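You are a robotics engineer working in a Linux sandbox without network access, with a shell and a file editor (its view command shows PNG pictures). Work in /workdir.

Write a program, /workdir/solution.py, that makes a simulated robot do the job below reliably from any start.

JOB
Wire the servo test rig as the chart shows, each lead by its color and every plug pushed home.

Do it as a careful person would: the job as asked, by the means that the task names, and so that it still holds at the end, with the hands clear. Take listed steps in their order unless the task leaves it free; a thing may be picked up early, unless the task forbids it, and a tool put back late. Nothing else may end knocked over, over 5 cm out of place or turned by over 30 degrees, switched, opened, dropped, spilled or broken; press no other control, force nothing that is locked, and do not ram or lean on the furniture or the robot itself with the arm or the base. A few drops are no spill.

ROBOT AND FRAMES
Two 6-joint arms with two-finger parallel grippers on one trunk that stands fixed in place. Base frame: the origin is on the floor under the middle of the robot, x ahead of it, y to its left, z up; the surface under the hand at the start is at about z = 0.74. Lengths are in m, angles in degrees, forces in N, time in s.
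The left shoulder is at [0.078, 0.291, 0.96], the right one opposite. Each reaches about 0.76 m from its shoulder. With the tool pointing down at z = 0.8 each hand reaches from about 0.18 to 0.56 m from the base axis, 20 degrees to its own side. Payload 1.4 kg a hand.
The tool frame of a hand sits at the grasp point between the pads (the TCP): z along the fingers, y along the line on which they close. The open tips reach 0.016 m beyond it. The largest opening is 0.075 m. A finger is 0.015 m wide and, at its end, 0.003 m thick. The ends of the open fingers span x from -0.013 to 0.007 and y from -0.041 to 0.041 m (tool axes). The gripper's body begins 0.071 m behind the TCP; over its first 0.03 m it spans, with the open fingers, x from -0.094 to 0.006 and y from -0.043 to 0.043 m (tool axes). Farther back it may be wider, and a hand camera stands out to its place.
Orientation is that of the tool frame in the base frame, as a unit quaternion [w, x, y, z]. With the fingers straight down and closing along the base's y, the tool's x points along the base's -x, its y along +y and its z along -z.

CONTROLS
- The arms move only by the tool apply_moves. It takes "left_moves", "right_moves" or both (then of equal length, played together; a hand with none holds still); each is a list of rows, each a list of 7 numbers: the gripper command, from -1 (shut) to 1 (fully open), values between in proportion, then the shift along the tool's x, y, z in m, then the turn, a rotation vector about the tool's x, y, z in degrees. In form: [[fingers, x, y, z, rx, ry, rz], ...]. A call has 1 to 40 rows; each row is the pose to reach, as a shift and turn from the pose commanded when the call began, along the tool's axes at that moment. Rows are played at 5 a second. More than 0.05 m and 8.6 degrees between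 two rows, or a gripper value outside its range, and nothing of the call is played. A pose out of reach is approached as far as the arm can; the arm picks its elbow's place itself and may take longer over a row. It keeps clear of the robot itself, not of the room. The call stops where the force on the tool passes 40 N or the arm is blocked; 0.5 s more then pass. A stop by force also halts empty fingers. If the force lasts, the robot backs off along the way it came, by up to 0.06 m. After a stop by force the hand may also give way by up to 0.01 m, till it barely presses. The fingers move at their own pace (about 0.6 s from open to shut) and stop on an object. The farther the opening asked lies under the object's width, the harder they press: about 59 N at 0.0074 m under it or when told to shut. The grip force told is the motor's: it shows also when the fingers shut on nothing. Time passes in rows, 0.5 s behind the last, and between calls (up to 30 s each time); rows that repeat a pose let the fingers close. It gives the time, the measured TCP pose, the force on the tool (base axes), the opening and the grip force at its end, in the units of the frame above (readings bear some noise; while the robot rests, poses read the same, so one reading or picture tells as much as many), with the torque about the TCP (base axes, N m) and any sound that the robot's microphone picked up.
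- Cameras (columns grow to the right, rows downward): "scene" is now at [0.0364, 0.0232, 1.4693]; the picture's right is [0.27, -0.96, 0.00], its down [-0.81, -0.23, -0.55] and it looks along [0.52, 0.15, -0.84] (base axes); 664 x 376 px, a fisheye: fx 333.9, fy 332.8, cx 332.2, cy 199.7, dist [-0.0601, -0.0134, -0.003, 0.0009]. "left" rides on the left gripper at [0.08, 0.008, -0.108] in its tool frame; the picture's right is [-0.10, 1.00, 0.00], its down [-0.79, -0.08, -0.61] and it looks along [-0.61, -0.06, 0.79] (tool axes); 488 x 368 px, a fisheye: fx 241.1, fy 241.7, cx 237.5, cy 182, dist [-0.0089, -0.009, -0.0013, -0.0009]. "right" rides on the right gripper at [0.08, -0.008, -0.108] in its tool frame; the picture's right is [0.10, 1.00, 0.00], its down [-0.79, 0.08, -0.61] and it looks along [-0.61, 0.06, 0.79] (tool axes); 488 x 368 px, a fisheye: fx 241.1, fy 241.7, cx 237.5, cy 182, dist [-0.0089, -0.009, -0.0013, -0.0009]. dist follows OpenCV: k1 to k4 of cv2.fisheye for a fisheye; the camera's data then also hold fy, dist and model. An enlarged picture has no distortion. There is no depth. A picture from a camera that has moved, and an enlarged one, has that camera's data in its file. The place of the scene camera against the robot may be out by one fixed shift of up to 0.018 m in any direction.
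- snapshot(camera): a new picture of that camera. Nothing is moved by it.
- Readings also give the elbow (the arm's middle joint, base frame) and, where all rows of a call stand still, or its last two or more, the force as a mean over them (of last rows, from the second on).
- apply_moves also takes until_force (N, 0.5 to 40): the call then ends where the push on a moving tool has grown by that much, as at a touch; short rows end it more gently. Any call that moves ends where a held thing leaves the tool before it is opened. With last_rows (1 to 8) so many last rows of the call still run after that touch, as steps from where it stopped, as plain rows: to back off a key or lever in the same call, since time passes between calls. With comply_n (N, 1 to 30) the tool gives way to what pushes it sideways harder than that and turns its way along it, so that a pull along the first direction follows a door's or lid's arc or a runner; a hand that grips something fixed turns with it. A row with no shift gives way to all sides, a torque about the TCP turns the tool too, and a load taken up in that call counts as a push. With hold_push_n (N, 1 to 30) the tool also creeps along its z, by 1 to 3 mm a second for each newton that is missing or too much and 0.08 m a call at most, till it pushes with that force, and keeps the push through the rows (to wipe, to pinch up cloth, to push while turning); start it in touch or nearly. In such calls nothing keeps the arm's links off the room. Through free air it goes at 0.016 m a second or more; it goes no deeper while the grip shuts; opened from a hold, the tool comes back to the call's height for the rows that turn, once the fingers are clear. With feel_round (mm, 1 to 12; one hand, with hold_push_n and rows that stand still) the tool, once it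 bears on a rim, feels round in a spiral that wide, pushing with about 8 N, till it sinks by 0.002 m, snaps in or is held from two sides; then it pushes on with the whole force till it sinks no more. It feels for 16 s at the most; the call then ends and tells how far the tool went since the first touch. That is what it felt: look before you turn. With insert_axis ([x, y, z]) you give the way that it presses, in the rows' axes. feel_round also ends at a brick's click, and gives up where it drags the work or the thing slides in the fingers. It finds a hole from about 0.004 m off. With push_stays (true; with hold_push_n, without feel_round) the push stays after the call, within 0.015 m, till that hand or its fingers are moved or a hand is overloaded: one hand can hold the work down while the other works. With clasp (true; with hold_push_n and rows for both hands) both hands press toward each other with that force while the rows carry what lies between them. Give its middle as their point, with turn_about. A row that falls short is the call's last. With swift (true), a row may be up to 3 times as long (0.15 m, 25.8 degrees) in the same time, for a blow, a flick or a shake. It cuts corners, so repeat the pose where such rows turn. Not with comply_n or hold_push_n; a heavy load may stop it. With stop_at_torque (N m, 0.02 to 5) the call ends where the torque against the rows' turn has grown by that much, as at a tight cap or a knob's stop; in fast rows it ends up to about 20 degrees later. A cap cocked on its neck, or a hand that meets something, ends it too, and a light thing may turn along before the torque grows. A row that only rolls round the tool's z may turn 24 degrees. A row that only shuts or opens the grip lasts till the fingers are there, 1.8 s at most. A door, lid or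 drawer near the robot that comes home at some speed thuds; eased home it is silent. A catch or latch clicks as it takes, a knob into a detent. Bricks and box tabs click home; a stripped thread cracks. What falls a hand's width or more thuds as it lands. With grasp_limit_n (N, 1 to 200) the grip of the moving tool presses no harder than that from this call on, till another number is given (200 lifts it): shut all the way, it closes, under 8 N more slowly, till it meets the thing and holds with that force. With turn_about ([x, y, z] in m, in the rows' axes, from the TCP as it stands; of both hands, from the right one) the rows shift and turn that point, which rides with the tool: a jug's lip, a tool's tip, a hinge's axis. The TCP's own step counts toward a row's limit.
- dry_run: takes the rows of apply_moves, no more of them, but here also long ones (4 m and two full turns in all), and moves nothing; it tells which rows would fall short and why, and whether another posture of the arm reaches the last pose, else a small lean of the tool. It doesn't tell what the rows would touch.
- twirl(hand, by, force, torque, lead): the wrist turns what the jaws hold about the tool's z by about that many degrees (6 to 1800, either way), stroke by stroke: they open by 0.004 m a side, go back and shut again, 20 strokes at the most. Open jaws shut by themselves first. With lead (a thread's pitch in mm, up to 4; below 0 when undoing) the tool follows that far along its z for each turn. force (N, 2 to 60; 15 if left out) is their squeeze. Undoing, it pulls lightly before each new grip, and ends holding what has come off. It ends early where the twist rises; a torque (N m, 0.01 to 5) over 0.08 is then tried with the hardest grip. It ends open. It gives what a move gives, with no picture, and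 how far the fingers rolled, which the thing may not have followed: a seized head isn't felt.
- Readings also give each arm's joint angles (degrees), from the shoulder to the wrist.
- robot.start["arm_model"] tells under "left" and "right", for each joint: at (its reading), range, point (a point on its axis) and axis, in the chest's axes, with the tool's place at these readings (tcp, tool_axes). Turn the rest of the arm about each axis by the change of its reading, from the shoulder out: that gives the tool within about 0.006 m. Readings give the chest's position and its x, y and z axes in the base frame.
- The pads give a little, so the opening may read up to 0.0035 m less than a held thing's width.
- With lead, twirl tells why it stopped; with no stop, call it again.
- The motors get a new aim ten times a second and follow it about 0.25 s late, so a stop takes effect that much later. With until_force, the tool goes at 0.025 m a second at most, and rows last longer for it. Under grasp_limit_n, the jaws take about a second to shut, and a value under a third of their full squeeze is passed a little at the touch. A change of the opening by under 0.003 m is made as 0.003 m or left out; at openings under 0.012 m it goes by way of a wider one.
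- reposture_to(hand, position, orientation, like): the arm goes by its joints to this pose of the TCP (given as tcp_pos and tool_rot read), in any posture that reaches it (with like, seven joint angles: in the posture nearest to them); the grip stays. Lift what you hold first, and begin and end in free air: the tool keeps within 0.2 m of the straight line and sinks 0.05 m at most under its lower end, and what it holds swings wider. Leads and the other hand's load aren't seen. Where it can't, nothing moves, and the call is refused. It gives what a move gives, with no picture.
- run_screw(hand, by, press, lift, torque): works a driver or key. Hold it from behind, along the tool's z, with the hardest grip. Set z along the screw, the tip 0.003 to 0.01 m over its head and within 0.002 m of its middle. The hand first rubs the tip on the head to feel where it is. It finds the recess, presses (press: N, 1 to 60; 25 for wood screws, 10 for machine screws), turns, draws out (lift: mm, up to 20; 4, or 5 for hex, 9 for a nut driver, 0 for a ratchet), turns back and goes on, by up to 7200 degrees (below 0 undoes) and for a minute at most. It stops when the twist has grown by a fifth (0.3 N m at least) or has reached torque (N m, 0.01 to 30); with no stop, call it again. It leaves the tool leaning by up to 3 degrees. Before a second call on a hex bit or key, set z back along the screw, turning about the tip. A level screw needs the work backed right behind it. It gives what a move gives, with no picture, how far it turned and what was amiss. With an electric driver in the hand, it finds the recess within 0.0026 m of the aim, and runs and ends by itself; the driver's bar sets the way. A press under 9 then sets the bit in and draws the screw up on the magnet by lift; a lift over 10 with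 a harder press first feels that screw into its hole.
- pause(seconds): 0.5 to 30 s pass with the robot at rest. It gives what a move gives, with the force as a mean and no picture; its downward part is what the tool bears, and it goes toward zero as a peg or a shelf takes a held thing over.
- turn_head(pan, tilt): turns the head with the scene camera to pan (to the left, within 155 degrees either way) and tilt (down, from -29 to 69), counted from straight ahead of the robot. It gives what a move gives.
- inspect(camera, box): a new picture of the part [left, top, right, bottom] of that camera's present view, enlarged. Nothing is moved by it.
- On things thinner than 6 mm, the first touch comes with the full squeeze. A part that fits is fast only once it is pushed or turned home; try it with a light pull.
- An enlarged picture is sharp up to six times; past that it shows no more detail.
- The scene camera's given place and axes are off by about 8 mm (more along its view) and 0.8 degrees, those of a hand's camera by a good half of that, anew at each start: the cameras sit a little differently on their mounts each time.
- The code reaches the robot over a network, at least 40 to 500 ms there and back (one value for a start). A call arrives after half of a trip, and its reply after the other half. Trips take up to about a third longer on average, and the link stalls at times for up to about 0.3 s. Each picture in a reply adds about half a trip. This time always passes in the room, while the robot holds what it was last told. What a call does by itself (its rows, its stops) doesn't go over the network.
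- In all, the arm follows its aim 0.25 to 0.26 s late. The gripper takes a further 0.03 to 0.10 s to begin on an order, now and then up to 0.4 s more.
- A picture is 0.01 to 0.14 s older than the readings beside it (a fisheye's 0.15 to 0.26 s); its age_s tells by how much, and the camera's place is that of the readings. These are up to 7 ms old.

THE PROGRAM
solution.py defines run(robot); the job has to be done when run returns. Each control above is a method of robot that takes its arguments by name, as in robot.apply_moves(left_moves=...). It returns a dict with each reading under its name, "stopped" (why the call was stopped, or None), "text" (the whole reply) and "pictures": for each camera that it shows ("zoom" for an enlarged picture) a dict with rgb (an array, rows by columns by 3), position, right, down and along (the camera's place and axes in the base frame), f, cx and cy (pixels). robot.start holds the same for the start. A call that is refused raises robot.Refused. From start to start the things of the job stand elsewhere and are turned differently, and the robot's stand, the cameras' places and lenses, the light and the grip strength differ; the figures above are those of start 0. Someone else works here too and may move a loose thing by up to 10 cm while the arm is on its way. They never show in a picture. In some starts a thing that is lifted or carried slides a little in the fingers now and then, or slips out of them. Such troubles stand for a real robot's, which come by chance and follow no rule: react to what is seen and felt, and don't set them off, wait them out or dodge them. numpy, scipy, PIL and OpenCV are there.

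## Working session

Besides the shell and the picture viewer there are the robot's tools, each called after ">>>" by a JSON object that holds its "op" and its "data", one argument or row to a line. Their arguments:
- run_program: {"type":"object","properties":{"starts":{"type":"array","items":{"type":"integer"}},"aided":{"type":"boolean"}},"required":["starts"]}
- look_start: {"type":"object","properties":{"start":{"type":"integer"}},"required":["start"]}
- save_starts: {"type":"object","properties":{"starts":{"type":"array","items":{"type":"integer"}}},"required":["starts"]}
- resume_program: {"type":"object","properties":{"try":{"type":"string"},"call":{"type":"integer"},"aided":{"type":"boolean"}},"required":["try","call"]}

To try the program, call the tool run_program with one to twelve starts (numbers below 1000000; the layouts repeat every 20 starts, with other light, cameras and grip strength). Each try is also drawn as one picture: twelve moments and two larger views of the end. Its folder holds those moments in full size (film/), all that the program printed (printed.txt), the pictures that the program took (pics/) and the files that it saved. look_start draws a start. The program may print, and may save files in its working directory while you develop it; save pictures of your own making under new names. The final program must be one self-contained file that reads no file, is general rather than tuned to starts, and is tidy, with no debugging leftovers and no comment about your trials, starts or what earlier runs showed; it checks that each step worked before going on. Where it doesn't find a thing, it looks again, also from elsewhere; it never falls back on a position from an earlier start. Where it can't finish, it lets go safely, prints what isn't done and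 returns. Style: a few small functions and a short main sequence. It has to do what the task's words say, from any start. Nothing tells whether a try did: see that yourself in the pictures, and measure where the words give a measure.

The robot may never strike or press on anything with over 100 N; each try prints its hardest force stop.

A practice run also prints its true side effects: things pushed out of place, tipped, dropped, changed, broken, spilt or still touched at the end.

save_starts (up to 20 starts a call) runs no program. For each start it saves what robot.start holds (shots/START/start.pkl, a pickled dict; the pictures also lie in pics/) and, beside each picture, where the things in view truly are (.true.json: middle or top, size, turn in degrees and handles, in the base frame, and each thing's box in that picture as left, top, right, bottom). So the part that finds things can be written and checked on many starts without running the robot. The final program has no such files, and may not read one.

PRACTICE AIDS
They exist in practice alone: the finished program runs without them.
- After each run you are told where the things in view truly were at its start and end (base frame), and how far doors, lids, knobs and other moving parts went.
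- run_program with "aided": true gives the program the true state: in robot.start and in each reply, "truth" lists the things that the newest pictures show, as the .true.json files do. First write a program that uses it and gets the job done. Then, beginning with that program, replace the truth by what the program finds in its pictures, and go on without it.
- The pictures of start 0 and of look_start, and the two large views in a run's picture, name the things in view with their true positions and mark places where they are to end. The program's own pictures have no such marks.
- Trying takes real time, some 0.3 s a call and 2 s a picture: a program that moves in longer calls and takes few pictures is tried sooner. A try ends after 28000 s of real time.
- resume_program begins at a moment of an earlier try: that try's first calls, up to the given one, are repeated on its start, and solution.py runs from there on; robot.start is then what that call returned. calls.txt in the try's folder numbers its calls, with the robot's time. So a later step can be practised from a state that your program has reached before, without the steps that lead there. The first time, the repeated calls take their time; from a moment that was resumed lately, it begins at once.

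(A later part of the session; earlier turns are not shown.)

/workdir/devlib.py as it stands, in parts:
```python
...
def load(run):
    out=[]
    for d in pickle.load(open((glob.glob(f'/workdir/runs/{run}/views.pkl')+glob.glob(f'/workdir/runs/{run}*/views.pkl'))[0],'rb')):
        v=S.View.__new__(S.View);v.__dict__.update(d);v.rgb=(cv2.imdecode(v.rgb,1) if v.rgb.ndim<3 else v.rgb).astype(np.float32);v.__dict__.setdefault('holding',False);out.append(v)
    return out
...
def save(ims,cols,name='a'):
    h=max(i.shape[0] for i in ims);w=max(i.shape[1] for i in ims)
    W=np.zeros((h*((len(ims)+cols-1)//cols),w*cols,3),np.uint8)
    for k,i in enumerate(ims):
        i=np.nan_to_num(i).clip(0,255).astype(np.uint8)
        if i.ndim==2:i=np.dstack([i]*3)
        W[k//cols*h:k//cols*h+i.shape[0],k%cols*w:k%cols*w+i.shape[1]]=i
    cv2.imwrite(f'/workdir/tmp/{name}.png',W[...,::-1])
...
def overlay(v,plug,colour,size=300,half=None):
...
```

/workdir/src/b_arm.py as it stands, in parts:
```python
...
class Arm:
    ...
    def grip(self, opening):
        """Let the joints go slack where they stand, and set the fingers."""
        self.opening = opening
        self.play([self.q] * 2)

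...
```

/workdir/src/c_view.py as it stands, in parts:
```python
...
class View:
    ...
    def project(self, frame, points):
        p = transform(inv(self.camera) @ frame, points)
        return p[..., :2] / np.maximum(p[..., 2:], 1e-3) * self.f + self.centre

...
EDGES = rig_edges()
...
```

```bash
        arm.approach(want, arm.joints_for(step(z=0.025) @ goal) - want, extra)
        extra += np.clip(0.7 * (want - arm.q), -0.01, 0.01)
        dev_print('   down', np.degrees(want - arm.q))  # DEV
        place = find_plug(arm.look(place[:3, 3], 16), colour, place, 0.008, 6)
        miss = as_step(inv(unrolled(place)) @ arm.tool @ inv(hold))
        dev_print('   pick miss', miss * U)  # DEV
        if height == 0 and np.all(abs(miss) < (0.003, 0.003, 0.002, 0.1, 0.1, 0.1)):
            break
    else:
        raise Setback(f"the fingers do not get round the {colour} plug")
    arm.grip(0)
    dev_print('   width', arm.width); dev_truth(arm, colour, arm.tool @ inv(hold))  # DEV
    if abs(arm.width + PAD_GIVE - BODY_WIDTH[colour]) > 0.0012:
        raise Setback(f"the {colour} plug does not sit right in the fingers")
    return step(miss[0], 0, miss[2], ry=miss[4]) @ hold


def carry(site, arm, hold, goal, height):
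    """Take the held plug to a pose along the row of devices, so high that its cable clears the others."""
    def aloft(plug):
        place = site.rig @ step(np.clip(site.local(plug)[0], -0.16, -0.11), site.local(plug)[1])
        return step(*place[:2, 3], TABLE_Z + height, rz=arm.bearing(place)) @ leaning(20 + 120 * height)

    path = [step(z=0.03) @ arm.tool, aloft(arm.tool), aloft(goal), step(z=0.03) @ goal @ hold, goal @ hold]
    arm.move(*path, stride=0.025)


def let_go(arm):
    arm.grip(min(arm.width + 0.011, FULL_OPENING))
    arm.move(step(z=0.04) @ arm.tool @ step(z=-0.01), stride=0.015)
    arm.move(step(z=0.1) @ arm.tool @ step(ry=-0.2))
    arm.park()


def set_down(site, arm, hold, spot, height):
    carry(site, arm, hold, step(z=0.008) @ spot, height)
    arm.move(spot @ hold, stride=0.004)
    dev_print('   set down', as_step(inv(spot) @ arm.tool @ inv(hold)) * U)  # DEV


class Insertion:
    """A held plug on its way into a socket."""
    SWING = np.radians(1.5)          # the last millimetres are a swing of the wrist alone

    def __init__(self, arm, colour, hold, rig, socket):
        self.arm, self.colour, self.hold, self.rig, self.socket = arm, colour, hold, rig, socket
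        self.tip = step(x=BODY_LENGTH / 2 + PIN_LENGTH[colour])
        self.extra = 0

    @property
    def mouth(self):
        return self.rig @ step(y=SOCKET_Y[self.socket])

    def tool_at(self, offset):
        """The tool's pose that puts the pin's tip at this offset from the socket's mouth."""
        return self.mouth @ step(*offset) @ inv(self.tip) @ self.hold

    def offset(self, q):
        """The pin's tip from the socket's mouth at these motor angles."""
        return (inv(self.mouth) @ self.arm.forward(q + self.arm.zero_error)[0] @ inv(self.hold) @ self.tip)[:3, 3]

    def look(self):
        """Find socket and plug anew, both in one picture."""
        view = self.arm.look(transform(self.arm.tool @ inv(self.hold), (0.012, 0, 0)), 23)
        self.hold = find_hold(view, self.colour, self.hold)
        body = lattice(np.eye(4), (1, 1, 1), 2) * (0.018, 0.01, 0.008)
        solids = [transform(inv(self.hold), body + (x, 0, 0)) for x in (0, PIN_LENGTH[self.colour] - 0.002)]
        solids[1] = transform(inv(self.hold) @ self.tip, body * (0.1, 0.65, 0.55))
        hidden = view.outline(view.tool, finger_solids(view.width) + [np.concatenate(solids)])
        rig, count = fit_rig(view, self.rig, (0.002, 0.004), (0.003, 0.002, 0.001, 0.001), cv2.dilate(hidden, np.ones((9, 9))))
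        self.rig = rig if count >= 5 else self.rig
        dev_print('   hold', as_step(self.hold @ inv(HOLD)) * U, 'tip', self.offset(self.arm.q) * 1000); dev_rig(view, self.rig)  # DEV

    def touch(self):
        """The motor angles at which the wrist's swing brings the pin to the plate."""
        swing = self.SWING * np.eye(6)[Arm.WRIST]
        near, far = self.offset(self.arm.q - swing)[0], self.offset(self.arm.q)[0]
        return self.arm.q + swing * far / (near - far)

    def line_up(self):
        """Stand so that the swing will meet the hole."""
        arm = self.arm
        for count in range(12):
            want = arm.joints_for(self.tool_at((0, 0, 0)))
            back = arm.joints_for(self.tool_at((-0.02, 0, 0))) - want
            want[Arm.WRIST] += self.SWING
            back[Arm.WRIST] = self.SWING
            arm.approach(want, back, self.extra)
            self.extra += np.clip(want - arm.q, -0.01, 0.01) / (1.5 + count / 2)
            room = (1, 0.0006, 0.0009) * np.array(1 + count / 8)
            dev_print('   line', np.degrees(want - arm.q), 'hit', self.offset(self.touch())[1:] * 1000)  # DEV
            if count == 0 or np.all(abs(self.offset(self.touch())) < room):
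                self.look()
                dev_print('   seen hit', self.offset(self.touch())[1:] * 1000)  # DEV
                if np.all(abs(self.offset(self.touch())) < room):
                    return
        raise Setback(f"the {self.colour} plug does not line up")

    def pressing(self, offset, force):
        """Motor aims with which the soft joints press the pin straight in."""
        q = self.arm.joints_for(self.tool_at(offset))
        tool, jac = self.arm.forward(q + self.arm.zero_error)
        push, lever = force * self.rig[:3, 0], transform(self.mouth, offset) - tool[:3, 3]
        way = np.sign(self.arm.joints_for(self.tool_at(np.add(offset, (0.002, 0, 0)))) - q)
        return q + jac.T @ np.r_[push, np.cross(lever, push)] / Arm.STIFFNESS + 0.7 * way * Arm.FRICTION

    def start(self):
        """Swing the pin into the mouth and press lightly; tells whether it slid in."""
        arm, touch = self.arm, self.touch()
        _, y, z = self.offset(touch)
        swing = arm.q_aim + (touch - arm.q) * 1.3
        ramp = [(0.001, 2), (0.002, 4), (0.003, 6), (0.004, 8), (0.005, 10), (0.006, 12), (0.007, 12), (0.007, 12), (0.005, 6), (0.003, 1)]
        arm.play([(arm.q_aim + swing) / 2, swing, swing] + [self.pressing((x, y, z), force) for x, force in ramp])
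        dev_print('   started, by readings', self.offset(arm.q) * 1000, arm.heard); dev_truth(arm, self.colour, arm.tool @ inv(self.hold))  # DEV
        self.look()
        depth = self.offset(arm.q)[0]
        if depth < 0.004:
            ray = (inv(self.hold) @ self.arm.mount)[:3, 3]        # a pin on the plate shows its true distance
            self.hold = step(*ray / ray[0] * np.clip(depth, -0.002, 0.002)) @ self.hold
        return depth >= 0.004

    def press_home(self):
        """Press till the plug snaps in; tells whether it did."""
        arm, pin = self.arm, PIN_LENGTH[self.colour]
        for most in (26, 32):
            if not arm.heard:
                x, y, z = self.offset(arm.q)
                ramp = [(np.interp(f, (4, most), (x, pin + 0.002)), f) for f in np.linspace(4, most, 7)]
                ramp += [ramp[-1], (pin, 0.6 * most), (pin, 0.3 * most), (pin, 2)]
                arm.play([self.pressing((x, y, z), force) for x, force in ramp])
                dev_print('   pressed', most, self.offset(arm.q) * 1000, arm.heard); dev_truth(arm, self.colour, arm.tool @ inv(self.hold))  # DEV
        self.look()
        return bool(arm.heard) or self.offset(arm.q)[0] > pin - 0.0005


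def plug_in(site, arm, colour, hold, socket, height):
    job = Insertion(arm, colour, hold, site.rig, socket)
    carry(site, arm, np.eye(4), job.tool_at((-0.03, 0, 0.005)), height)
    seen = sight_rig(arm.look(arm.tool[:3, 3], 36), site.rig, 0.01)
    job.rig = site.rig if seen is None else seen
    job.look()
    for _ in range(5):
        job.line_up()
        arm.heard = ""
        if job.start() and job.press_home():
            site.wired.add(socket)
            return
    raise Setback(f"the {colour} plug does not go in")
E
cat > src/h_plan.py <<'E'


# ---------------------------------------------------------------- what to do next

def in_front(y, x, colour):
    """Whether a plug here would end up under this lead once it is wired."""
    ends = SOCKET_Y[list(CHART[colour])]
    return x > -0.23 and ends.min() - 0.04 < y < ends.max() + 0.04


def in_the_way(site, colour):
    return [plug for plug in site.loose if plug.colour != colour and in_front(*site.local(plug.pose)[::-1], colour)]


def grips(site, plug):
    """The arms and holds that can take this plug, the best first."""
    arms = sorted(site.arms, key=lambda arm: abs(arm.bearing(plug)))
    return [(arm, hold) for hold in HOLDS for arm in arms if arm.reaches(plug @ hold, step(z=0.055) @ plug @ hold)]


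def trouble(site, plug):
    """A cost for a plug that is crowded, hard to make out, or has failed before."""
    room = site.room(plug.pose, set(CHART) - {plug.colour})
    return 50 * max(0.02 - room, 0) + 2 * (1 - plug.score) + 0.5 * site.setbacks[plug.colour]


def free_spots(site, plug, wanted):
    """Places to lay this plug, the best first: near the wanted one, on bare table, in no lead's way."""
    waiting = [colour for colour in CHART if colour != plug.colour and not site.wired >= set(CHART[colour])]
    others = [other.pose for other in site.loose if other is not plug]
    spots = []
    for x in np.arange(-0.18, -0.05, 0.02):
        for y in np.arange(-0.54, 0.541, 0.02):
            spot = site.rig @ step(x, y, LYING_Z - SOCKET_Z)
            cost = norm(np.subtract((x, y), wanted)) + 10 * max(0.035 - site.room(spot, CHART), 0)
            cost += 0.2 * any(in_front(y, x, colour) for colour in waiting)
            if all(norm(spot[:3, 3] - other[:3, 3]) > 0.05 for other in others):
                spots.append((cost, spot))
    return [spot for _, spot in sorted(spots, key=lambda entry: entry[0])]


def lift_for(site, plug, goal):
    """How high to carry a plug: high if its partner has to trail behind, else only clear of the cables."""
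    if site.wired & set(CHART[plug.colour]):
        return 0.1
    near = [other for other in site.loose if other is not plug and other.colour == plug.colour
            and norm(other.pose[:3, 3] - goal[:3, 3]) < 0.25]
    return 0.12 if near else 0.25


def transfer(site, plug, wanted, takers):
    """Lay a plug near the wanted place, so that one of the takers can pick it up for plugging in."""
    ways = grips(site, plug.pose)
    ends = [site.rig @ step(y=SOCKET_Y[socket]) for socket in site.wired & set(CHART[plug.colour])]
    spots = [spot for spot in free_spots(site, plug, wanted) if all(norm(spot[:3, 3] - end[:3, 3]) < 0.3 for end in ends)]
    for turn in (0, 0.6, -0.6, 1.2, -1.2):
        for spot in spots[:150]:
            spot = spot @ step(rz=turn)
            if not any(arm.reaches(spot @ HOLD, step(z=0.055) @ spot @ HOLD) for arm in takers):
                continue
            for arm, hold in ways:
                if arm.reaches(spot @ hold, step(z=0.04) @ spot @ hold):
                    dev_print('TRANSFER', plug.colour, site.local(plug.pose) * 1000, '->', site.local(spot) * 1000, turn, arm.side, [h is hold for h in HOLDS].index(True))  # DEV
                    site.busy = arm
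                    set_down(site, arm, pick(arm, plug, hold), spot, lift_for(site, plug, spot))
                    return
    raise Setback(f"no hand can move the {plug.colour} plug")


def put_aside(site, plug):
    """Move a plug towards the nearer end of the table, leaving room for its partner."""
    x, y = site.local(plug.pose)
    inner = min(site.local(other.pose)[1] * np.sign(y) for other in site.loose if other.colour == plug.colour)
    transfer(site, plug, (-0.11, np.sign(y) * min(0.44 + abs(y) - inner, 0.52)), site.arms)


def wire(site, colour):
    """Bring one plug of this lead into its socket, or to where the socket's arm can take it."""
    sockets = [socket for socket in CHART[colour] if socket not in site.wired]
    plugs = sorted((plug for plug in site.loose if plug.colour == colour), key=lambda plug: -site.local(plug.pose)[1])
    way = np.sign(SOCKET_Y[sockets].mean() - np.mean([site.local(plug.pose)[1] for plug in plugs]))
    plug, socket = min(zip(plugs, sockets), key=lambda pair: trouble(site, pair[0]) - 0.2 * way * np.sign(
        SOCKET_Y[pair[1]] - SOCKET_Y[sockets].mean()))
    home = site.rig @ step(-BODY_LENGTH / 2, SOCKET_Y[socket])
    takers = sorted((arm for arm in site.arms if arm.reaches(step(x=0.012) @ home @ HOLD)),
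                    key=lambda arm: abs(arm.bearing(home)))
    for arm in takers:
        if any(other is arm and hold is HOLD for other, hold in grips(site, plug.pose)):
            dev_print('WIRE', colour, site.local(plug.pose) * 1000, '->', socket, arm.side, 'bearing', round(np.degrees(arm.bearing(home))))  # DEV
            site.busy = arm
            plug_in(site, arm, colour, pick(arm, plug, HOLD), socket, lift_for(site, plug, home))
            return
    transfer(site, plug, (-0.12, SOCKET_Y[socket]), takers)


def effort(site, colour):
    """A cost for going on with this lead."""
    cost = min(trouble(site, plug) for plug in site.loose if plug.colour == colour)
    cost += sum(1 + 8 * max(0.44 - abs(site.local(plug.pose)[1]), 0) + trouble(site, plug) for plug in in_the_way(site, colour))
    return cost - 3 * len(site.wired & set(CHART[colour]))


def take_a_step(site):
    """Wire the lead that is least in need of clearing, or clear a plug out of its way."""
    colour = min({plug.colour for plug in site.loose}, key=lambda colour: effort(site, colour))
    blocking = max(in_the_way(site, colour), key=lambda plug: abs(site.local(plug.pose)[1]), default=None)
    site.busy = None
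    try:
        if blocking is not None and site.setbacks[blocking.colour] < 3:
            colour = blocking.colour
            put_aside(site, blocking)
        else:
            wire(site, colour)
    except Setback as setback:
        print(f"{colour}: {setback}")
        dev_print('SETBACK', colour, setback)  # DEV
        site.setbacks[colour] += 1
    if site.busy is not None:
        let_go(site.busy)


def run(robot):
    site = Site(robot)
    for _ in range(40):
        if len(site.wired) == len(SOCKET_Y):
            break
        dev_step(site)  # DEV
        site.survey(site.scene_views())
        if not site.loose:
            site.survey(site.hand_views())
        if not site.loose:
            break
        take_a_step(site)
        if sum(site.setbacks.values()) > 5: break  # DEV
    print("wired:", sorted(site.wired))
E
cat > src/z_dev.py <<'E'


# DEV helpers
import pickle, time
np.set_printoptions(precision=2, suppress=True, linewidth=200)
DEV = dict(views=[], tag='')
LOG = []
U = np.array([1000, 1000, 1000, 57.3, 57.3, 57.3])
def dev_print(*a):
    if not LOG: LOG.append(open('log.txt', 'w'))
    print(*a, file=LOG[0], flush=True)
def dev_move(arm):
    r = arm.reply
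    extra = [l for l in r['text'].split('\n') if not l.startswith(('left_', 'right_', 'chest', 'head', 'time_s', 'left joints', 'right joints', 'stops so'))]
    if extra: dev_print('   !!', arm.side, r['time_s'], extra)
    DEV['time'] = r['time_s']
def dev_view(arm, view):
    view.n = len(DEV['views'])
    d = dict(view.__dict__); d['rgb'] = cv2.imencode('.jpg', view.rgb.astype(np.uint8), [cv2.IMWRITE_JPEG_QUALITY, 98, cv2.IMWRITE_JPEG_SAMPLING_FACTOR, cv2.IMWRITE_JPEG_SAMPLING_FACTOR_444])[1]
    if arm is not None: d.update(side=arm.side, mount=arm.mount, zero=arm.zero_error, truth=arm.reply.get('truth'))
    d['tag'] = DEV['tag']; d['rig'] = DEV.get('rig'); d['time'] = DEV.get('time')
    DEV['views'].append(d)
def dev_plug(view, colour, plug, kind, score, share):
    dev_print('   %s #%d %s score %.2f share %.2f' % (kind, view.n, colour, score, share), plug[:3, 3] * 1000, as_step(step(rz=-heading(plug)) @ plug)[3:5] * 57.3, '%.1f' % np.degrees(heading(plug)))
    if view.n < len(DEV['views']): DEV['views'][view.n].update(plug=plug, colour=colour, kind=kind, dev=view.dev)
def dev_rig(view, rig):
    if view.n < len(DEV['views']): DEV['views'][view.n].update(seen=rig)
def dev_truth(arm, colour, plug):
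    ts = [t for t in arm.reply.get('truth') or [] if t['name'] == colour + ' plug']
    if ts:
        t = min(ts, key=lambda t: norm(plug[:3, 3] - t['centre']))
        dev_print('   truth', np.array(t['centre']) * 1000, t['yaw'] + 90, t['tilt'], 'believed', transform(plug, ((PIN_LENGTH[colour] - SLEEVE_LENGTH) / 2, 0, 0)) * 1000)
def dev_step(site):
    dev_print('STEP t', DEV.get('time'), 'view', len(DEV['views']), 'wired', sorted(site.wired))
def dev_dump(): pickle.dump(DEV['views'], open('views.pkl', 'wb'))
_run = run
def run(robot):
    try:
        _run(robot)
    finally:
        dev_print('END t', DEV.get('time'))
        dev_dump()
E
cat > build.sh <<'E'
#!/bin/bash
cd /workdir/src && cat a_base.py b_arm.py c_view.py d_cal.py e_plug.py f_site.py g_hand.py h_plan.py z_dev.py "$@" > ../solution.py
E
./build.sh && python -c "import solution" && python -m pyflakes solution.py 2>/dev/null | head; python - <<'E'
s=open('/workdir/devlib.py').read()
s=s.replace("v.rgb=v.rgb.astype(np.float32);out.append(v)","v.rgb=(cv2.imdecode(v.rgb,1) if v.rgb.ndim<3 else v.rgb).astype(np.float32);v.__dict__.setdefault('holding',False);out.append(v)")
s=s.replace("def table_colour(V,side):","def table_colour0(V,side):")
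open('/workdir/devlib.py','w').write(s)
E
```

```text
(no output)
```

```bash
cd /workdir && sed -i 's/self.play(\[self.q\] \* 2)/self.play([self.q] * 3)/' src/b_arm.py && ./build.sh
```

```text
(no output)
```

>>> {"op": "run_program", "data": {
  "starts": [0,1],
  "aided": true
}}

```text
start 0: the program crashed; ended at 188 s after 88 calls; force stops 0; side effects: none; picture: runs/014_start0/film.png
truly, at the start (base frame, m): red lead middle [0.355, 0.222, 0.748]; red plug middle [0.423, 0.296, 0.747], turned -60.0 degrees; red plug middle [0.457, 0.238, 0.747], turned -60.0 degrees; orange lead middle [0.37, -0.027, 0.743]; orange plug middle [0.468, 0.011, 0.747], turned -88.0 degrees; orange plug middle [0.47, -0.057, 0.747], turned -88.0 degrees; white lead middle [0.321, -0.261, 0.743]; white plug middle [0.419, -0.229, 0.747], turned -91.0 degrees; white plug middle [0.418, -0.297, 0.747], turned -91.0 degrees; blue lead middle [0.247, 0.269, 0.743]; blue plug middle [0.335, 0.328, 0.747], turned -75.0 degrees; blue plug middle [0.352, 0.262, 0.747], turned -75.0 degrees; green lead middle [0.305, -0.17, 0.743]; green plug middle [0.401, -0.125, 0.747], turned -84.0 degrees; green plug middle [0.408, -0.193, 0.747], turned -84.0 degrees; yellow lead middle [0.3, 0.074, 0.743]
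truly, at the end (base frame, m): red lead middle [0.355, 0.222, 0.748]; red plug middle [0.423, 0.296, 0.747], turned -60.0 degrees; red plug middle [0.457, 0.238, 0.747], turned -60.0 degrees; orange lead middle [0.37, -0.027, 0.743]; orange plug middle [0.468, 0.011, 0.747], turned -88.0 degrees; orange plug middle [0.47, -0.057, 0.747], turned -88.0 degrees; white lead middle [0.321, -0.261, 0.743]; white plug middle [0.419, -0.229, 0.747], turned -91.0 degrees; white plug middle [0.418, -0.297, 0.747], turned -91.0 degrees; blue lead middle [0.247, 0.269, 0.743]; blue plug middle [0.335, 0.328, 0.747], turned -75.0 degrees; blue plug middle [0.352, 0.262, 0.747], turned -75.0 degrees; green lead middle [0.558, -0.151, 0.791]; green plug middle [0.474, -0.148, 0.749], turned 175.0 degrees; green plug middle [0.484, -0.129, 0.762], turned 138.0 degrees; yellow lead middle [0.3, 0.074, 0.743]
Traceback (most recent call last):
  File "solution.py", line 1040, in run
    _run(robot)
    ~~~~^^^^^^^
  File "solution.py", line 999, in run
    take_a_step(site)
    ~~~~~~~~~~~^^^^^^
  File "solution.py", line 979, in take_a_step
    wire(site, colour)
    ~~~~^^^^^^^^^^^^^^
  File "solution.py", line 959, in wire
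    transfer(site, plug, (-0.12, SOCKET_Y[socket]), takers)
    ~~~~~~~~^^^^^^^^^^^^^^^^^^^^^^^^^^^^^^^^^^^^^^^^^^^^^^^
  File "solution.py", line 931, in transfer
    set_down(site, arm, pick(arm, plug, hold), spot, lift_for(site, plug, spot))
                        ~~~~^^^^^^^^^^^^^^^^^
  File "solution.py", line 712, in pick
    arm.move(step(z=0.1) @ hover, hover)
    ~~~~~~~~^^^^^^^^^^^^^^^^^^^^^^^^^^^^
  File "solution.py", line 199, in move
    self.play(path[1:] + [path[-1] + 0.7 * self.FRICTION * np.tanh((path[-1] - path[-2]) / 0.005)])
    ~~~~~~~~~^^^^^^^^^^^^^^^^^^^^^^^^^^^^^^^^^^^^^^^^^^^^^^^^^^^^^^^^^^^^^^^^^^^^^^^^^^^^^^^^^^^^^^
  File "solution.py", line 182, in play
    reply = self.robot.apply_moves(**{self.side + "_moves": rows})
Refused: row 15 steps farther than a row can; nothing moved

start 1: the program ran to its end; ended at 473 s after 234 calls; force stops 0; side effects: none; picture: runs/014_start1/film.png
truly, at the start (base frame, m): red lead middle [0.363, 0.274, 0.743]; red plug middle [0.465, 0.293, 0.747], turned -99.0 degrees; red plug middle [0.455, 0.225, 0.747], turned -98.0 degrees; orange lead middle [0.362, -0.099, 0.743]; orange plug middle [0.465, -0.088, 0.747], turned -103.0 degrees; orange plug middle [0.451, -0.154, 0.747], turned -103.0 degrees; white lead middle [0.281, -0.359, 0.743]; white plug middle [0.373, -0.312, 0.747], turned -82.0 degrees; white plug middle [0.383, -0.379, 0.747], turned -82.0 degrees; blue lead middle [0.256, 0.339, 0.743]; blue plug middle [0.36, 0.361, 0.747], turned -97.0 degrees; blue plug middle [0.351, 0.293, 0.747], turned -97.0 degrees; green lead middle [0.358, -0.271, 0.743]; green plug middle [0.446, -0.217, 0.747], turned -73.0 degrees; green plug middle [0.466, -0.282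, 0.747], turned -73.0 degrees; yellow lead middle [0.31, 0.06, 0.743]
truly, at the end (base frame, m): red lead middle [0.402, 0.365, 0.75]; red plug middle [0.503, 0.341, 0.776], turned -93.0 degrees; red plug middle [0.474, 0.307, 0.747], turned -111.0 degrees; orange lead middle [0.314, -0.426, 0.745]; orange plug middle [0.373, -0.303, 0.748], turned -39.0 degrees; orange plug middle [0.421, -0.497, 0.747], turned -99.0 degrees; white lead middle [0.283, -0.362, 0.743]; white plug middle [0.378, -0.33, 0.747], turned -89.0 degrees; white plug middle [0.383, -0.379, 0.747], turned -82.0 degrees; blue lead middle [0.309, 0.014, 0.746]; blue plug middle [0.38, 0.12, 0.751], turned -49.0 degrees; blue plug middle [0.418, -0.036, 0.747], turned -92.0 degrees; green lead middle [0.413, -0.13, 0.746]; green plug middle [0.506, -0.163, 0.775], turned -93.0 degrees; green plug middle [0.479, -0.189, 0.747], turned -101.0 degrees; yellow lead middle [0.311, 0.059, 0.743]
green: stopped in row 10 (right hand): the arm was blocked (hand on something outside); the commanded pose is now the measured one
blue: the fingers do not get round the blue plug
green: the green plug does not line up
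green: the green plug does not line up
red: stopped in row 9 (left hand): the arm was blocked (hand on something outside); the commanded pose is now the measured one
red: the red plug does not line up
wired: []
```

```bash
cd /workdir; cut -c1-200 runs/014_start0/log.txt | head -120
```

```text
   parked left 2.0 [-0.17 -0.96  0.77 -1.   -0.97 -1.12]
   parked right 4.2 [-0.13 -1.11  1.02 -1.16 -0.54 -1.12]
   rig fit 0 117 144 med 0.242 bias 0.13 [-4.66  0.52  6.75  0.3  -0.14  0.19]
   parked left 36.3 [-0.08 -1.13 -0.85  1.01 -1.27 -1.28]
   tip 26.209501 110.066505 0.0432162650602408 0.016599999999999778
   tip 26.002693 103.672714 -0.03596920903954817 0.016799999999999777
   mount shift [-1.21 -3.69  1.29]
   rig fit 1 44 47 med 0.062 bias 0.10 [ 6.36 -0.26 -3.42 -0.88  1.53 -1.74]
   rig fit 2 35 38 med 0.071 bias 0.09 [-0.67 -0.48  0.36 -0.07  0.11  0.27]
   rig fit 3 51 55 med 0.084 bias 0.08 [ 0.41 -0.28 -2.09 -0.33 -0.12  0.04]
   rig fit 4 69 76 med 0.097 bias 0.07 [-2.71  0.84  0.53 -0.2   0.42  0.29]
   rig fit 5 81 84 med 0.072 bias 0.08 [-1.52  0.11  0.61 -0.29 -0.02  0.26]
   parked right 62.7 [-0.09 -1.24 -0.35  0.95 -1.25 -1.05]
   tip 20.682608 82.31754 0.041434276729559606 0.013599999999999796
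   tip 22.430605 70.75098 -0.038689240506329256 0.014999999999999788
   mount shift [-2.01 -1.14  5.1 ]
   rig fit 6 45 46 med 0.064 bias 0.31 [-0.53 -0.13  0.25  0.4   0.05  0.18]
   rig fit 7 42 45 med 0.073 bias 0.34 [-0.81 -0.56 -0.52  0.56  0.18  0.1 ]
   learnt [523.61  41.69 776.  ] -0.7428664125269696 [ 1.  -0.3 -0.5 -0.9  1.2  0.5  0.1 -0.1 -0.2  0.5  2.1  0.3] 
 [[ 0.3 -0.8 -1.  -0.1 -0.3 -0.6]
 [-0.4  1.  -0.6  0.2 -0.1 -0.1]
 [-0.1  0.1 -0.1 -0.4  0.  -0.4]
 [-0.9 -0.   0.2 -0.5  0.6  0.1]
 [ 2.5  0.   1.3 -0.5 -0.   0.3]
 [ 0.2  0.9  0.6 -0.3 -0.6  0.3]
 [-0.4 -1.5 -0.6  0.4  0.2  0.4]]
   rig fit 8 45 46 med 0.080 bias 0.33 [-0.05 -0.01 -0.4  -0.56  0.2  -0.17]
   learnt [523.73  41.8  776.  ] -0.7174703987177055 [ 1.  -0.3 -0.5 -0.9  1.2  0.5  0.1 -0.1 -0.2  0.4  1.9  0.3] 
 [[ 0.3 -0.8 -1.  -0.1 -0.3 -0.6]
 [-0.3  1.  -0.6  0.2 -0.1 -0.1]
 [-0.1  0.1 -0.2 -0.4  0.  -0.4]
 [-0.9  0.   0.3 -0.5  0.6  0.1]
 [ 2.4 -0.   1.3 -0.6 -0.   0.3]
 [ 0.3  2.1  0.7 -0.  -0.7  0.5]
 [-0.3 -0.4 -0.6  0.7  0.1  0.5]
 [-0.1 -0.9 -0.1 -0.6  0.2 -0.2]]
   rig fit 9 61 65 med 0.103 bias 0.37 [-2.39 -0.22  1.3   0.28 -0.07  0.26]
   learnt [522.49  39.24 776.  ] -0.9427127331285934 [ 1.3 -0.3 -0.4 -0.9  1.2  0.6 -0.3 -0.4  0.2  0.5  1.9  0.3] 
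 [[ 0.3 -0.8 -1.  -0.1 -0.3 -0.6]
 [-0.3  1.  -0.6  0.2 -0.1 -0.2]
 [-0.   0.1 -0.2 -0.4  0.1 -0.4]
 [-1.2  0.1  0.3 -0.5  0.6  0. ]
 [ 2.1  0.   1.3 -0.6 -0.   0.2]
 [ 0.5  1.1  0.2 -0.1 -0.4  0.3]
 [-0.1 -1.3 -0.8  0.6  0.5  0.3]
 [ 0.3 -1.9 -0.4 -0.7  0.6 -0.4]
 [-1.3  0.9  1.   0.2  0.1  0.3]]
   rig fit 10 57 59 med 0.055 bias 0.34 [-2.26  0.22  0.67  0.39 -0.29 -0.03]
   learnt [522.72  40.43 776.  ] -0.9284415687824933 [ 1.2 -0.3 -0.5 -0.9  1.2  0.5 -0.1 -0.3  0.1  0.6  1.9  0.4] 
 [[ 0.3 -0.8 -1.  -0.1 -0.3 -0.6]
 [-0.4  1.  -0.6  0.2 -0.  -0.1]
 [-0.1  0.  -0.1 -0.4  0.  -0.4]
 [-0.7 -0.   0.2 -0.5  0.6  0.1]
 [ 2.6  0.   1.3 -0.5 -0.   0.3]
 [ 0.2  1.1 -0.1 -0.1 -0.2  0.3]
 [-0.4 -1.4 -1.2  0.6  0.6  0.4]
 [ 0.  -1.9 -0.8 -0.8  0.7 -0.3]
 [-2.   0.8  0.6  0.2  0.2  0.3]
 [ 2.1  0.3  1.2  0.7 -0.4  0. ]]
STEP t 62.7 view 11 wired []
   red [(0.97, -97, 249, 29), (0.96, -63, 190, 29)]
   orange [(0.99, -50, -105, -1), (0.98, -53, -37, 3)]
   white [(0.95, -102, -345, -5), (0.94, -100, -277, -5)]
   blue [(0.98, -187, 280, 14), (0.77, -169, 214, 14)]
   green [(0.97, -114, -240, 3), (0.96, -121, -173, 7)]
   yellow [(0.9, -150, 103, 29), (0.89, -117, 43, 29)]
WIRE green [-114. -240.] -> 9 right bearing 15
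   find #14 green score 0.93 share 1.00 [ 407.1  -195.98  744.47] [-0.42  0.28] 5.5
   down [ 0.06 -0.5  -0.99 -0.01  0.06  0.02]
   find #15 green score 0.52 share 0.90 [ 408.62 -196.59  743.73] [-0.37 -0.06] 4.9
   pick miss [-10.83  -1.7    0.85  -0.3    1.81   0.55]
   down [-0.13  0.    0.09 -0.76 -0.08  0.  ]
   find #16 green score 0.54 share 0.93 [ 407.67 -196.54  744.02] [-0.74 -0.17] 4.3
   pick miss [-1.6  -0.19 -1.05 -0.22  0.74  0.72]
   width 0.016
   truth [ 409. -192.  747.] 6.0 91 believed [ 408.92 -196.5   743.95]
   rig fit 17 49 52 med 0.053 bias 0.23 [-0.2  -0.67 -0.03  0.06  0.22  0.1 ]
   hold #18 green score 0.57 share 0.61 [ 458.19 -183.45  777.92] [-0.11  0.23] -0.4
   rig fit 18 18 18 med 0.047 bias 0.16 [ 0.17  0.14  0.29 -0.   -0.02 -0.03]
   hold [-0.9  -0.55  0.14 -0.    1.21  0.  ] tip [-33.86  -2.58   2.43]
   line [ 0.14 -0.14  0.32 -0.07  0.17  0.05] hit [-0.62 -0.34]
   hold #19 green score 0.62 share 0.89 [ 487.77 -182.78  773.71] [-0.22  2.99] -0.8
   rig fit 19 23 24 med 0.053 bias 0.15 [ 1.27 -1.96  0.12  0.18 -0.06 -0.04]
   hold [-1.22 -0.97  0.03 -0.02 -0.22 -0.12] tip [-5.59  0.31 -3.13]
   seen hit [ 2.14 -0.64]
   line [-0.32 -0.28  0.48 -0.35 -0.07 -0.32] hit [ 2.67 -0.45]
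   line [ 0.11 -0.1  -0.11  0.24 -0.25  0.18] hit [-1.94 -1.01]
   line [-0.16  0.18  0.05 -0.49  0.07 -0.08] hit [1.7  1.43]
   line [ 0.08  0.13 -0.17  0.06  0.14 -0.19] hit [-0.11  0.39]
   hold #20 green score 0.58 share 0.83 [ 486.58 -185.21  773.32] [0.01 0.62] -1.1
   rig fit 20 22 23 med 0.049 bias 0.16 [ 0.5  -0.16  0.05 -0.01 -0.05  0.  ]
   hold [-1.09 -0.94  0.13 -0.04  0.74 -0.09] tip [-7.2  -2.14 -2.45]
   seen hit [0.2  1.01]
   started, by readings [1.98 0.87 2.12] 
   truth [ 493. -176.  780.] 0.0 90 believed [ 496.32 -182.51  777.61]
   hold #21 green score 0.62 share 1.00 [ 495.86 -182.42  777.49] [ 0.25 -0.36] -0.8
   rig fit 21 23 24 med 0.037 bias 0.15 [-0.56 -0.23 -0.35 -0.07 -0.05  0.01]
   hold [-1.12 -1.03  0.27  0.01  1.15 -0.12] tip [2.58 1.19 2.54]
   line [ 0.19  0.01 -0.46  0.4   0.09  0.28] hit [-1.39 -1.01]
   hold #22 green score 0.39 share 0.67 [ 484.27 -186.94  767.  ] [-0.37  1.2 ] -0.8
   rig fit 22 14 14 med 0.064 bias 0.19 [-0.34  0.43  0.19 -0.02 -0.04 -0.01]
   hold [ 2.72 -0.4  -9.83  0.02  1.47 -0.1 ] tip [-8.6  -3.98 -8.85]
   seen hit [-1.24 -4.93]
   line [-0.07 -0.06 -0.03  0.18 -0.12 -0.16] hit [ 0.27 -0.38]
   hold #23 green score 0.53 share 0.67 [ 484.68 -184.81  767.86] [-0.32  1.07] -1.0
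   rig fit 23 21 22 med 0.083 bias 0.19 [ 0.17 -0.17 -0.16  0.01 -0.05 -0.02]
   hold [ 5.17 -0.05 -4.64  0.02  1.71 -0.11] tip [-8.41 -1.77 -7.77]
   seen hit [ 0.94 -4.14]
   line [-0.02  0.08 -0.14  0.29  0.07 -0.24] hit [0.54 0.19]
   hold #24 green score 0.51 share 0.61 [ 487.31 -184.39  773.46] [-0.07  0.66] -1.1
   rig fit 24 22 23 med 0.059 bias 0.16 [-0.31 -0.1  -0.03 -0.02 -0.05  0.  ]
   hold [ 5.15 -0.04 -4.71  0.02  2.23 -0.11] tip [-5.47 -1.21 -1.94]
   seen hit [0.54 0.38]
   started, by readings [-3.25 -0.41 -1.62] 
   truth [ 494. -176.  772.] 0.0 87 believed [ 490.04 -183.79  773.95]
   hold #25 green score 0.51 share 0.56 [ 489.49 -183.84  773.88] [-0.08  0.96] -0.8
   rig fit 25 23 24 med 0.054 bias 0.16 [ 0.33  0.05  0.34 -0.05 -0.05  0.02]
   hold [ 5.19  0.01 -4.63 -0.06  2.3  -0.08] tip [-3.62 -0.53 -2.  ]
   line [ 0.08 -0.    0.26 -0.22 -0.09  0.28] hit [-1.15  0.6 ]
   hold #26 green score 0.50 share 0.55 [ 486.35 -186.8   771.5 ] [-0.53  1.66] -1.0
```

View /workdir/runs/014_start0/film.png

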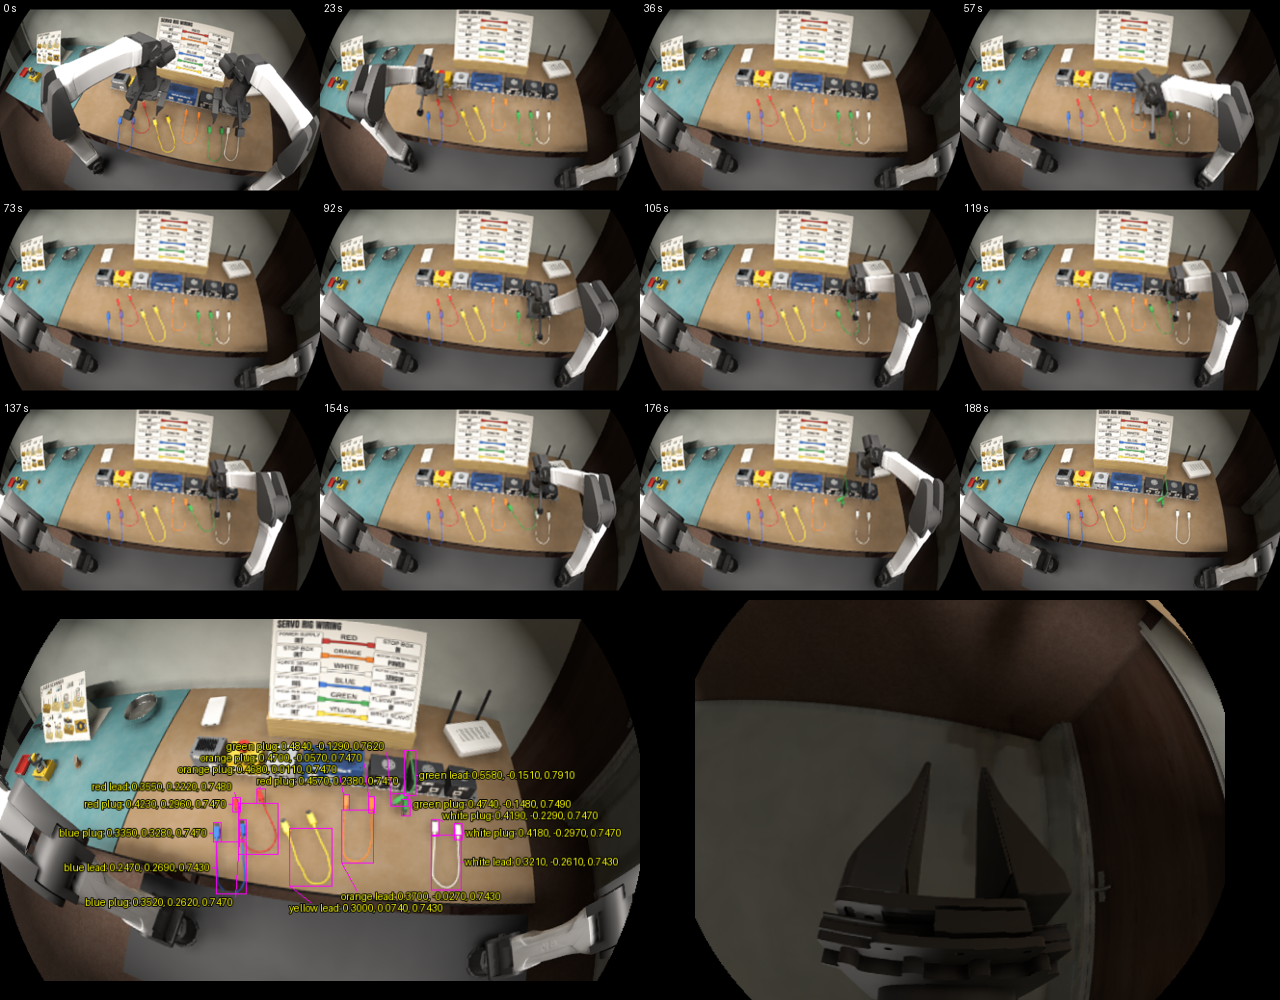

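```bash
cd /workdir && cat >> devlib.py <<'E'
def show(run,ids,cols=6,size=300,half=None):
    V=load(run); ims=[]
    for i in ids:
        v=V[i]
        if hasattr(v,'plug'):
            src=v.rgb
            if hasattr(v,'seen'):
                src=v.rgb.copy()
                for uv in v.project(v.seen,EDGES[0]):
                    if 0<=uv[0]<src.shape[1] and 0<=uv[1]<src.shape[0]: src[int(uv[1]+.5)-0:int(uv[1]+.5)+1,int(uv[0]+.5):int(uv[0]+.5)+1]=(255,0,0)
            keep=v.rgb; v.rgb=src; im=overlay(v,v.plug,v.colour,size,half).copy(); v.rgb=keep
        else:
            im=cv2.resize((255*(v.rgb/255)**0.7).astype(np.uint8),(size,size),interpolation=cv2.INTER_AREA)
            if hasattr(v,'side'): im=im[::-1,::-1].copy()
        cv2.putText(im,str(i),(3,14),0,0.5,(0,255,255),1); ims.append(im)
    save(ims,cols)
E
python -c "
from devlib import *
show('014_start0',range(14,32))"; cut -c1-170 runs/014_start0/log.txt | sed -n '121,400p' | grep -v "rig fit\|^   line\|hold #" | head -50
```

```text
   hold [ 4.33 -0.18 12.88 -0.09  1.84  0.11] tip [-7.13 -3.81 -4.62]
   seen hit [-1.56 -1.89]
   hold [ 4.13 -0.22 13.21 -0.13  1.36  0.24] tip [-6.84 -2.37 -4.2 ]
   seen hit [-0.2  -1.56]
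   hold [ 4.13 -0.22 13.21 -0.13  1.36  0.24] tip [-7.76 -2.98 -4.19]
   seen hit [-0.5  -1.05]
   started, by readings [-3.25 -1.72 -2.92] 
   truth [ 494. -177.  789.] 0.0 88 believed [ 490.88 -184.85  773.29]
   hold [ 4.35 -0.28 13.51 -0.16  1.2   0.43] tip [-3.38 -1.23 -2.97]
   hold [ 2.35 -2.19 49.28 -0.16  1.2   0.43] tip [-7.63 -3.2  -5.2 ]
   seen hit [-0.82 -2.47]
   hold [ 2.35 -2.19 49.28 -0.16  1.2   0.43] tip [-8.75 -3.11 -2.81]
   seen hit [-0.36  0.35]
   started, by readings [30.65 -1.6  18.41] 
   truth [ 522. -183.  844.] -1.0 94 believed [ 524.98 -184.82  791.87]
   hold [ 2.35 -2.19 49.28 -0.16  1.2   0.43] tip [32.11 -4.75 19.45]
   pressed 26 [47.41 -8.38 36.19] 
   truth [ 536. -186.  859.] -1.0 96 believed [ 540.2  -188.74  808.  ]
   pressed 32 [ 47.96 -14.16  57.11] 
   truth [ 536. -192.  880.] -1.0 96 believed [ 540.56 -194.57  828.81]
   hold [ 2.35 -2.19 49.28 -0.16  1.2   0.43] tip [ 47.62 -14.01  57.02]
   parked right 179.5 [-0.18 -0.96  0.66  1.36 -1.28 -1.07]
STEP t 179.5 view 34 wired [9]
   red [(0.97, -97, 249, 29), (0.96, -63, 190, 29)]
   orange [(0.99, -50, -105, -1), (0.98, -53, -37, 3)]
   white [(0.94, -102, -345, -5), (0.93, -100, -277, -5)]
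   blue [(0.98, -187, 280, 14), (0.77, -169, 215, 18)]
   green [(0.69, -26, -181, 134)]
   yellow [(0.92, -150, 103, 29), (0.88, -117, 43, 29)]
TRANSFER green [ -26. -181.] -> [-120. -160.] 0 right 1
END t 179.5
```

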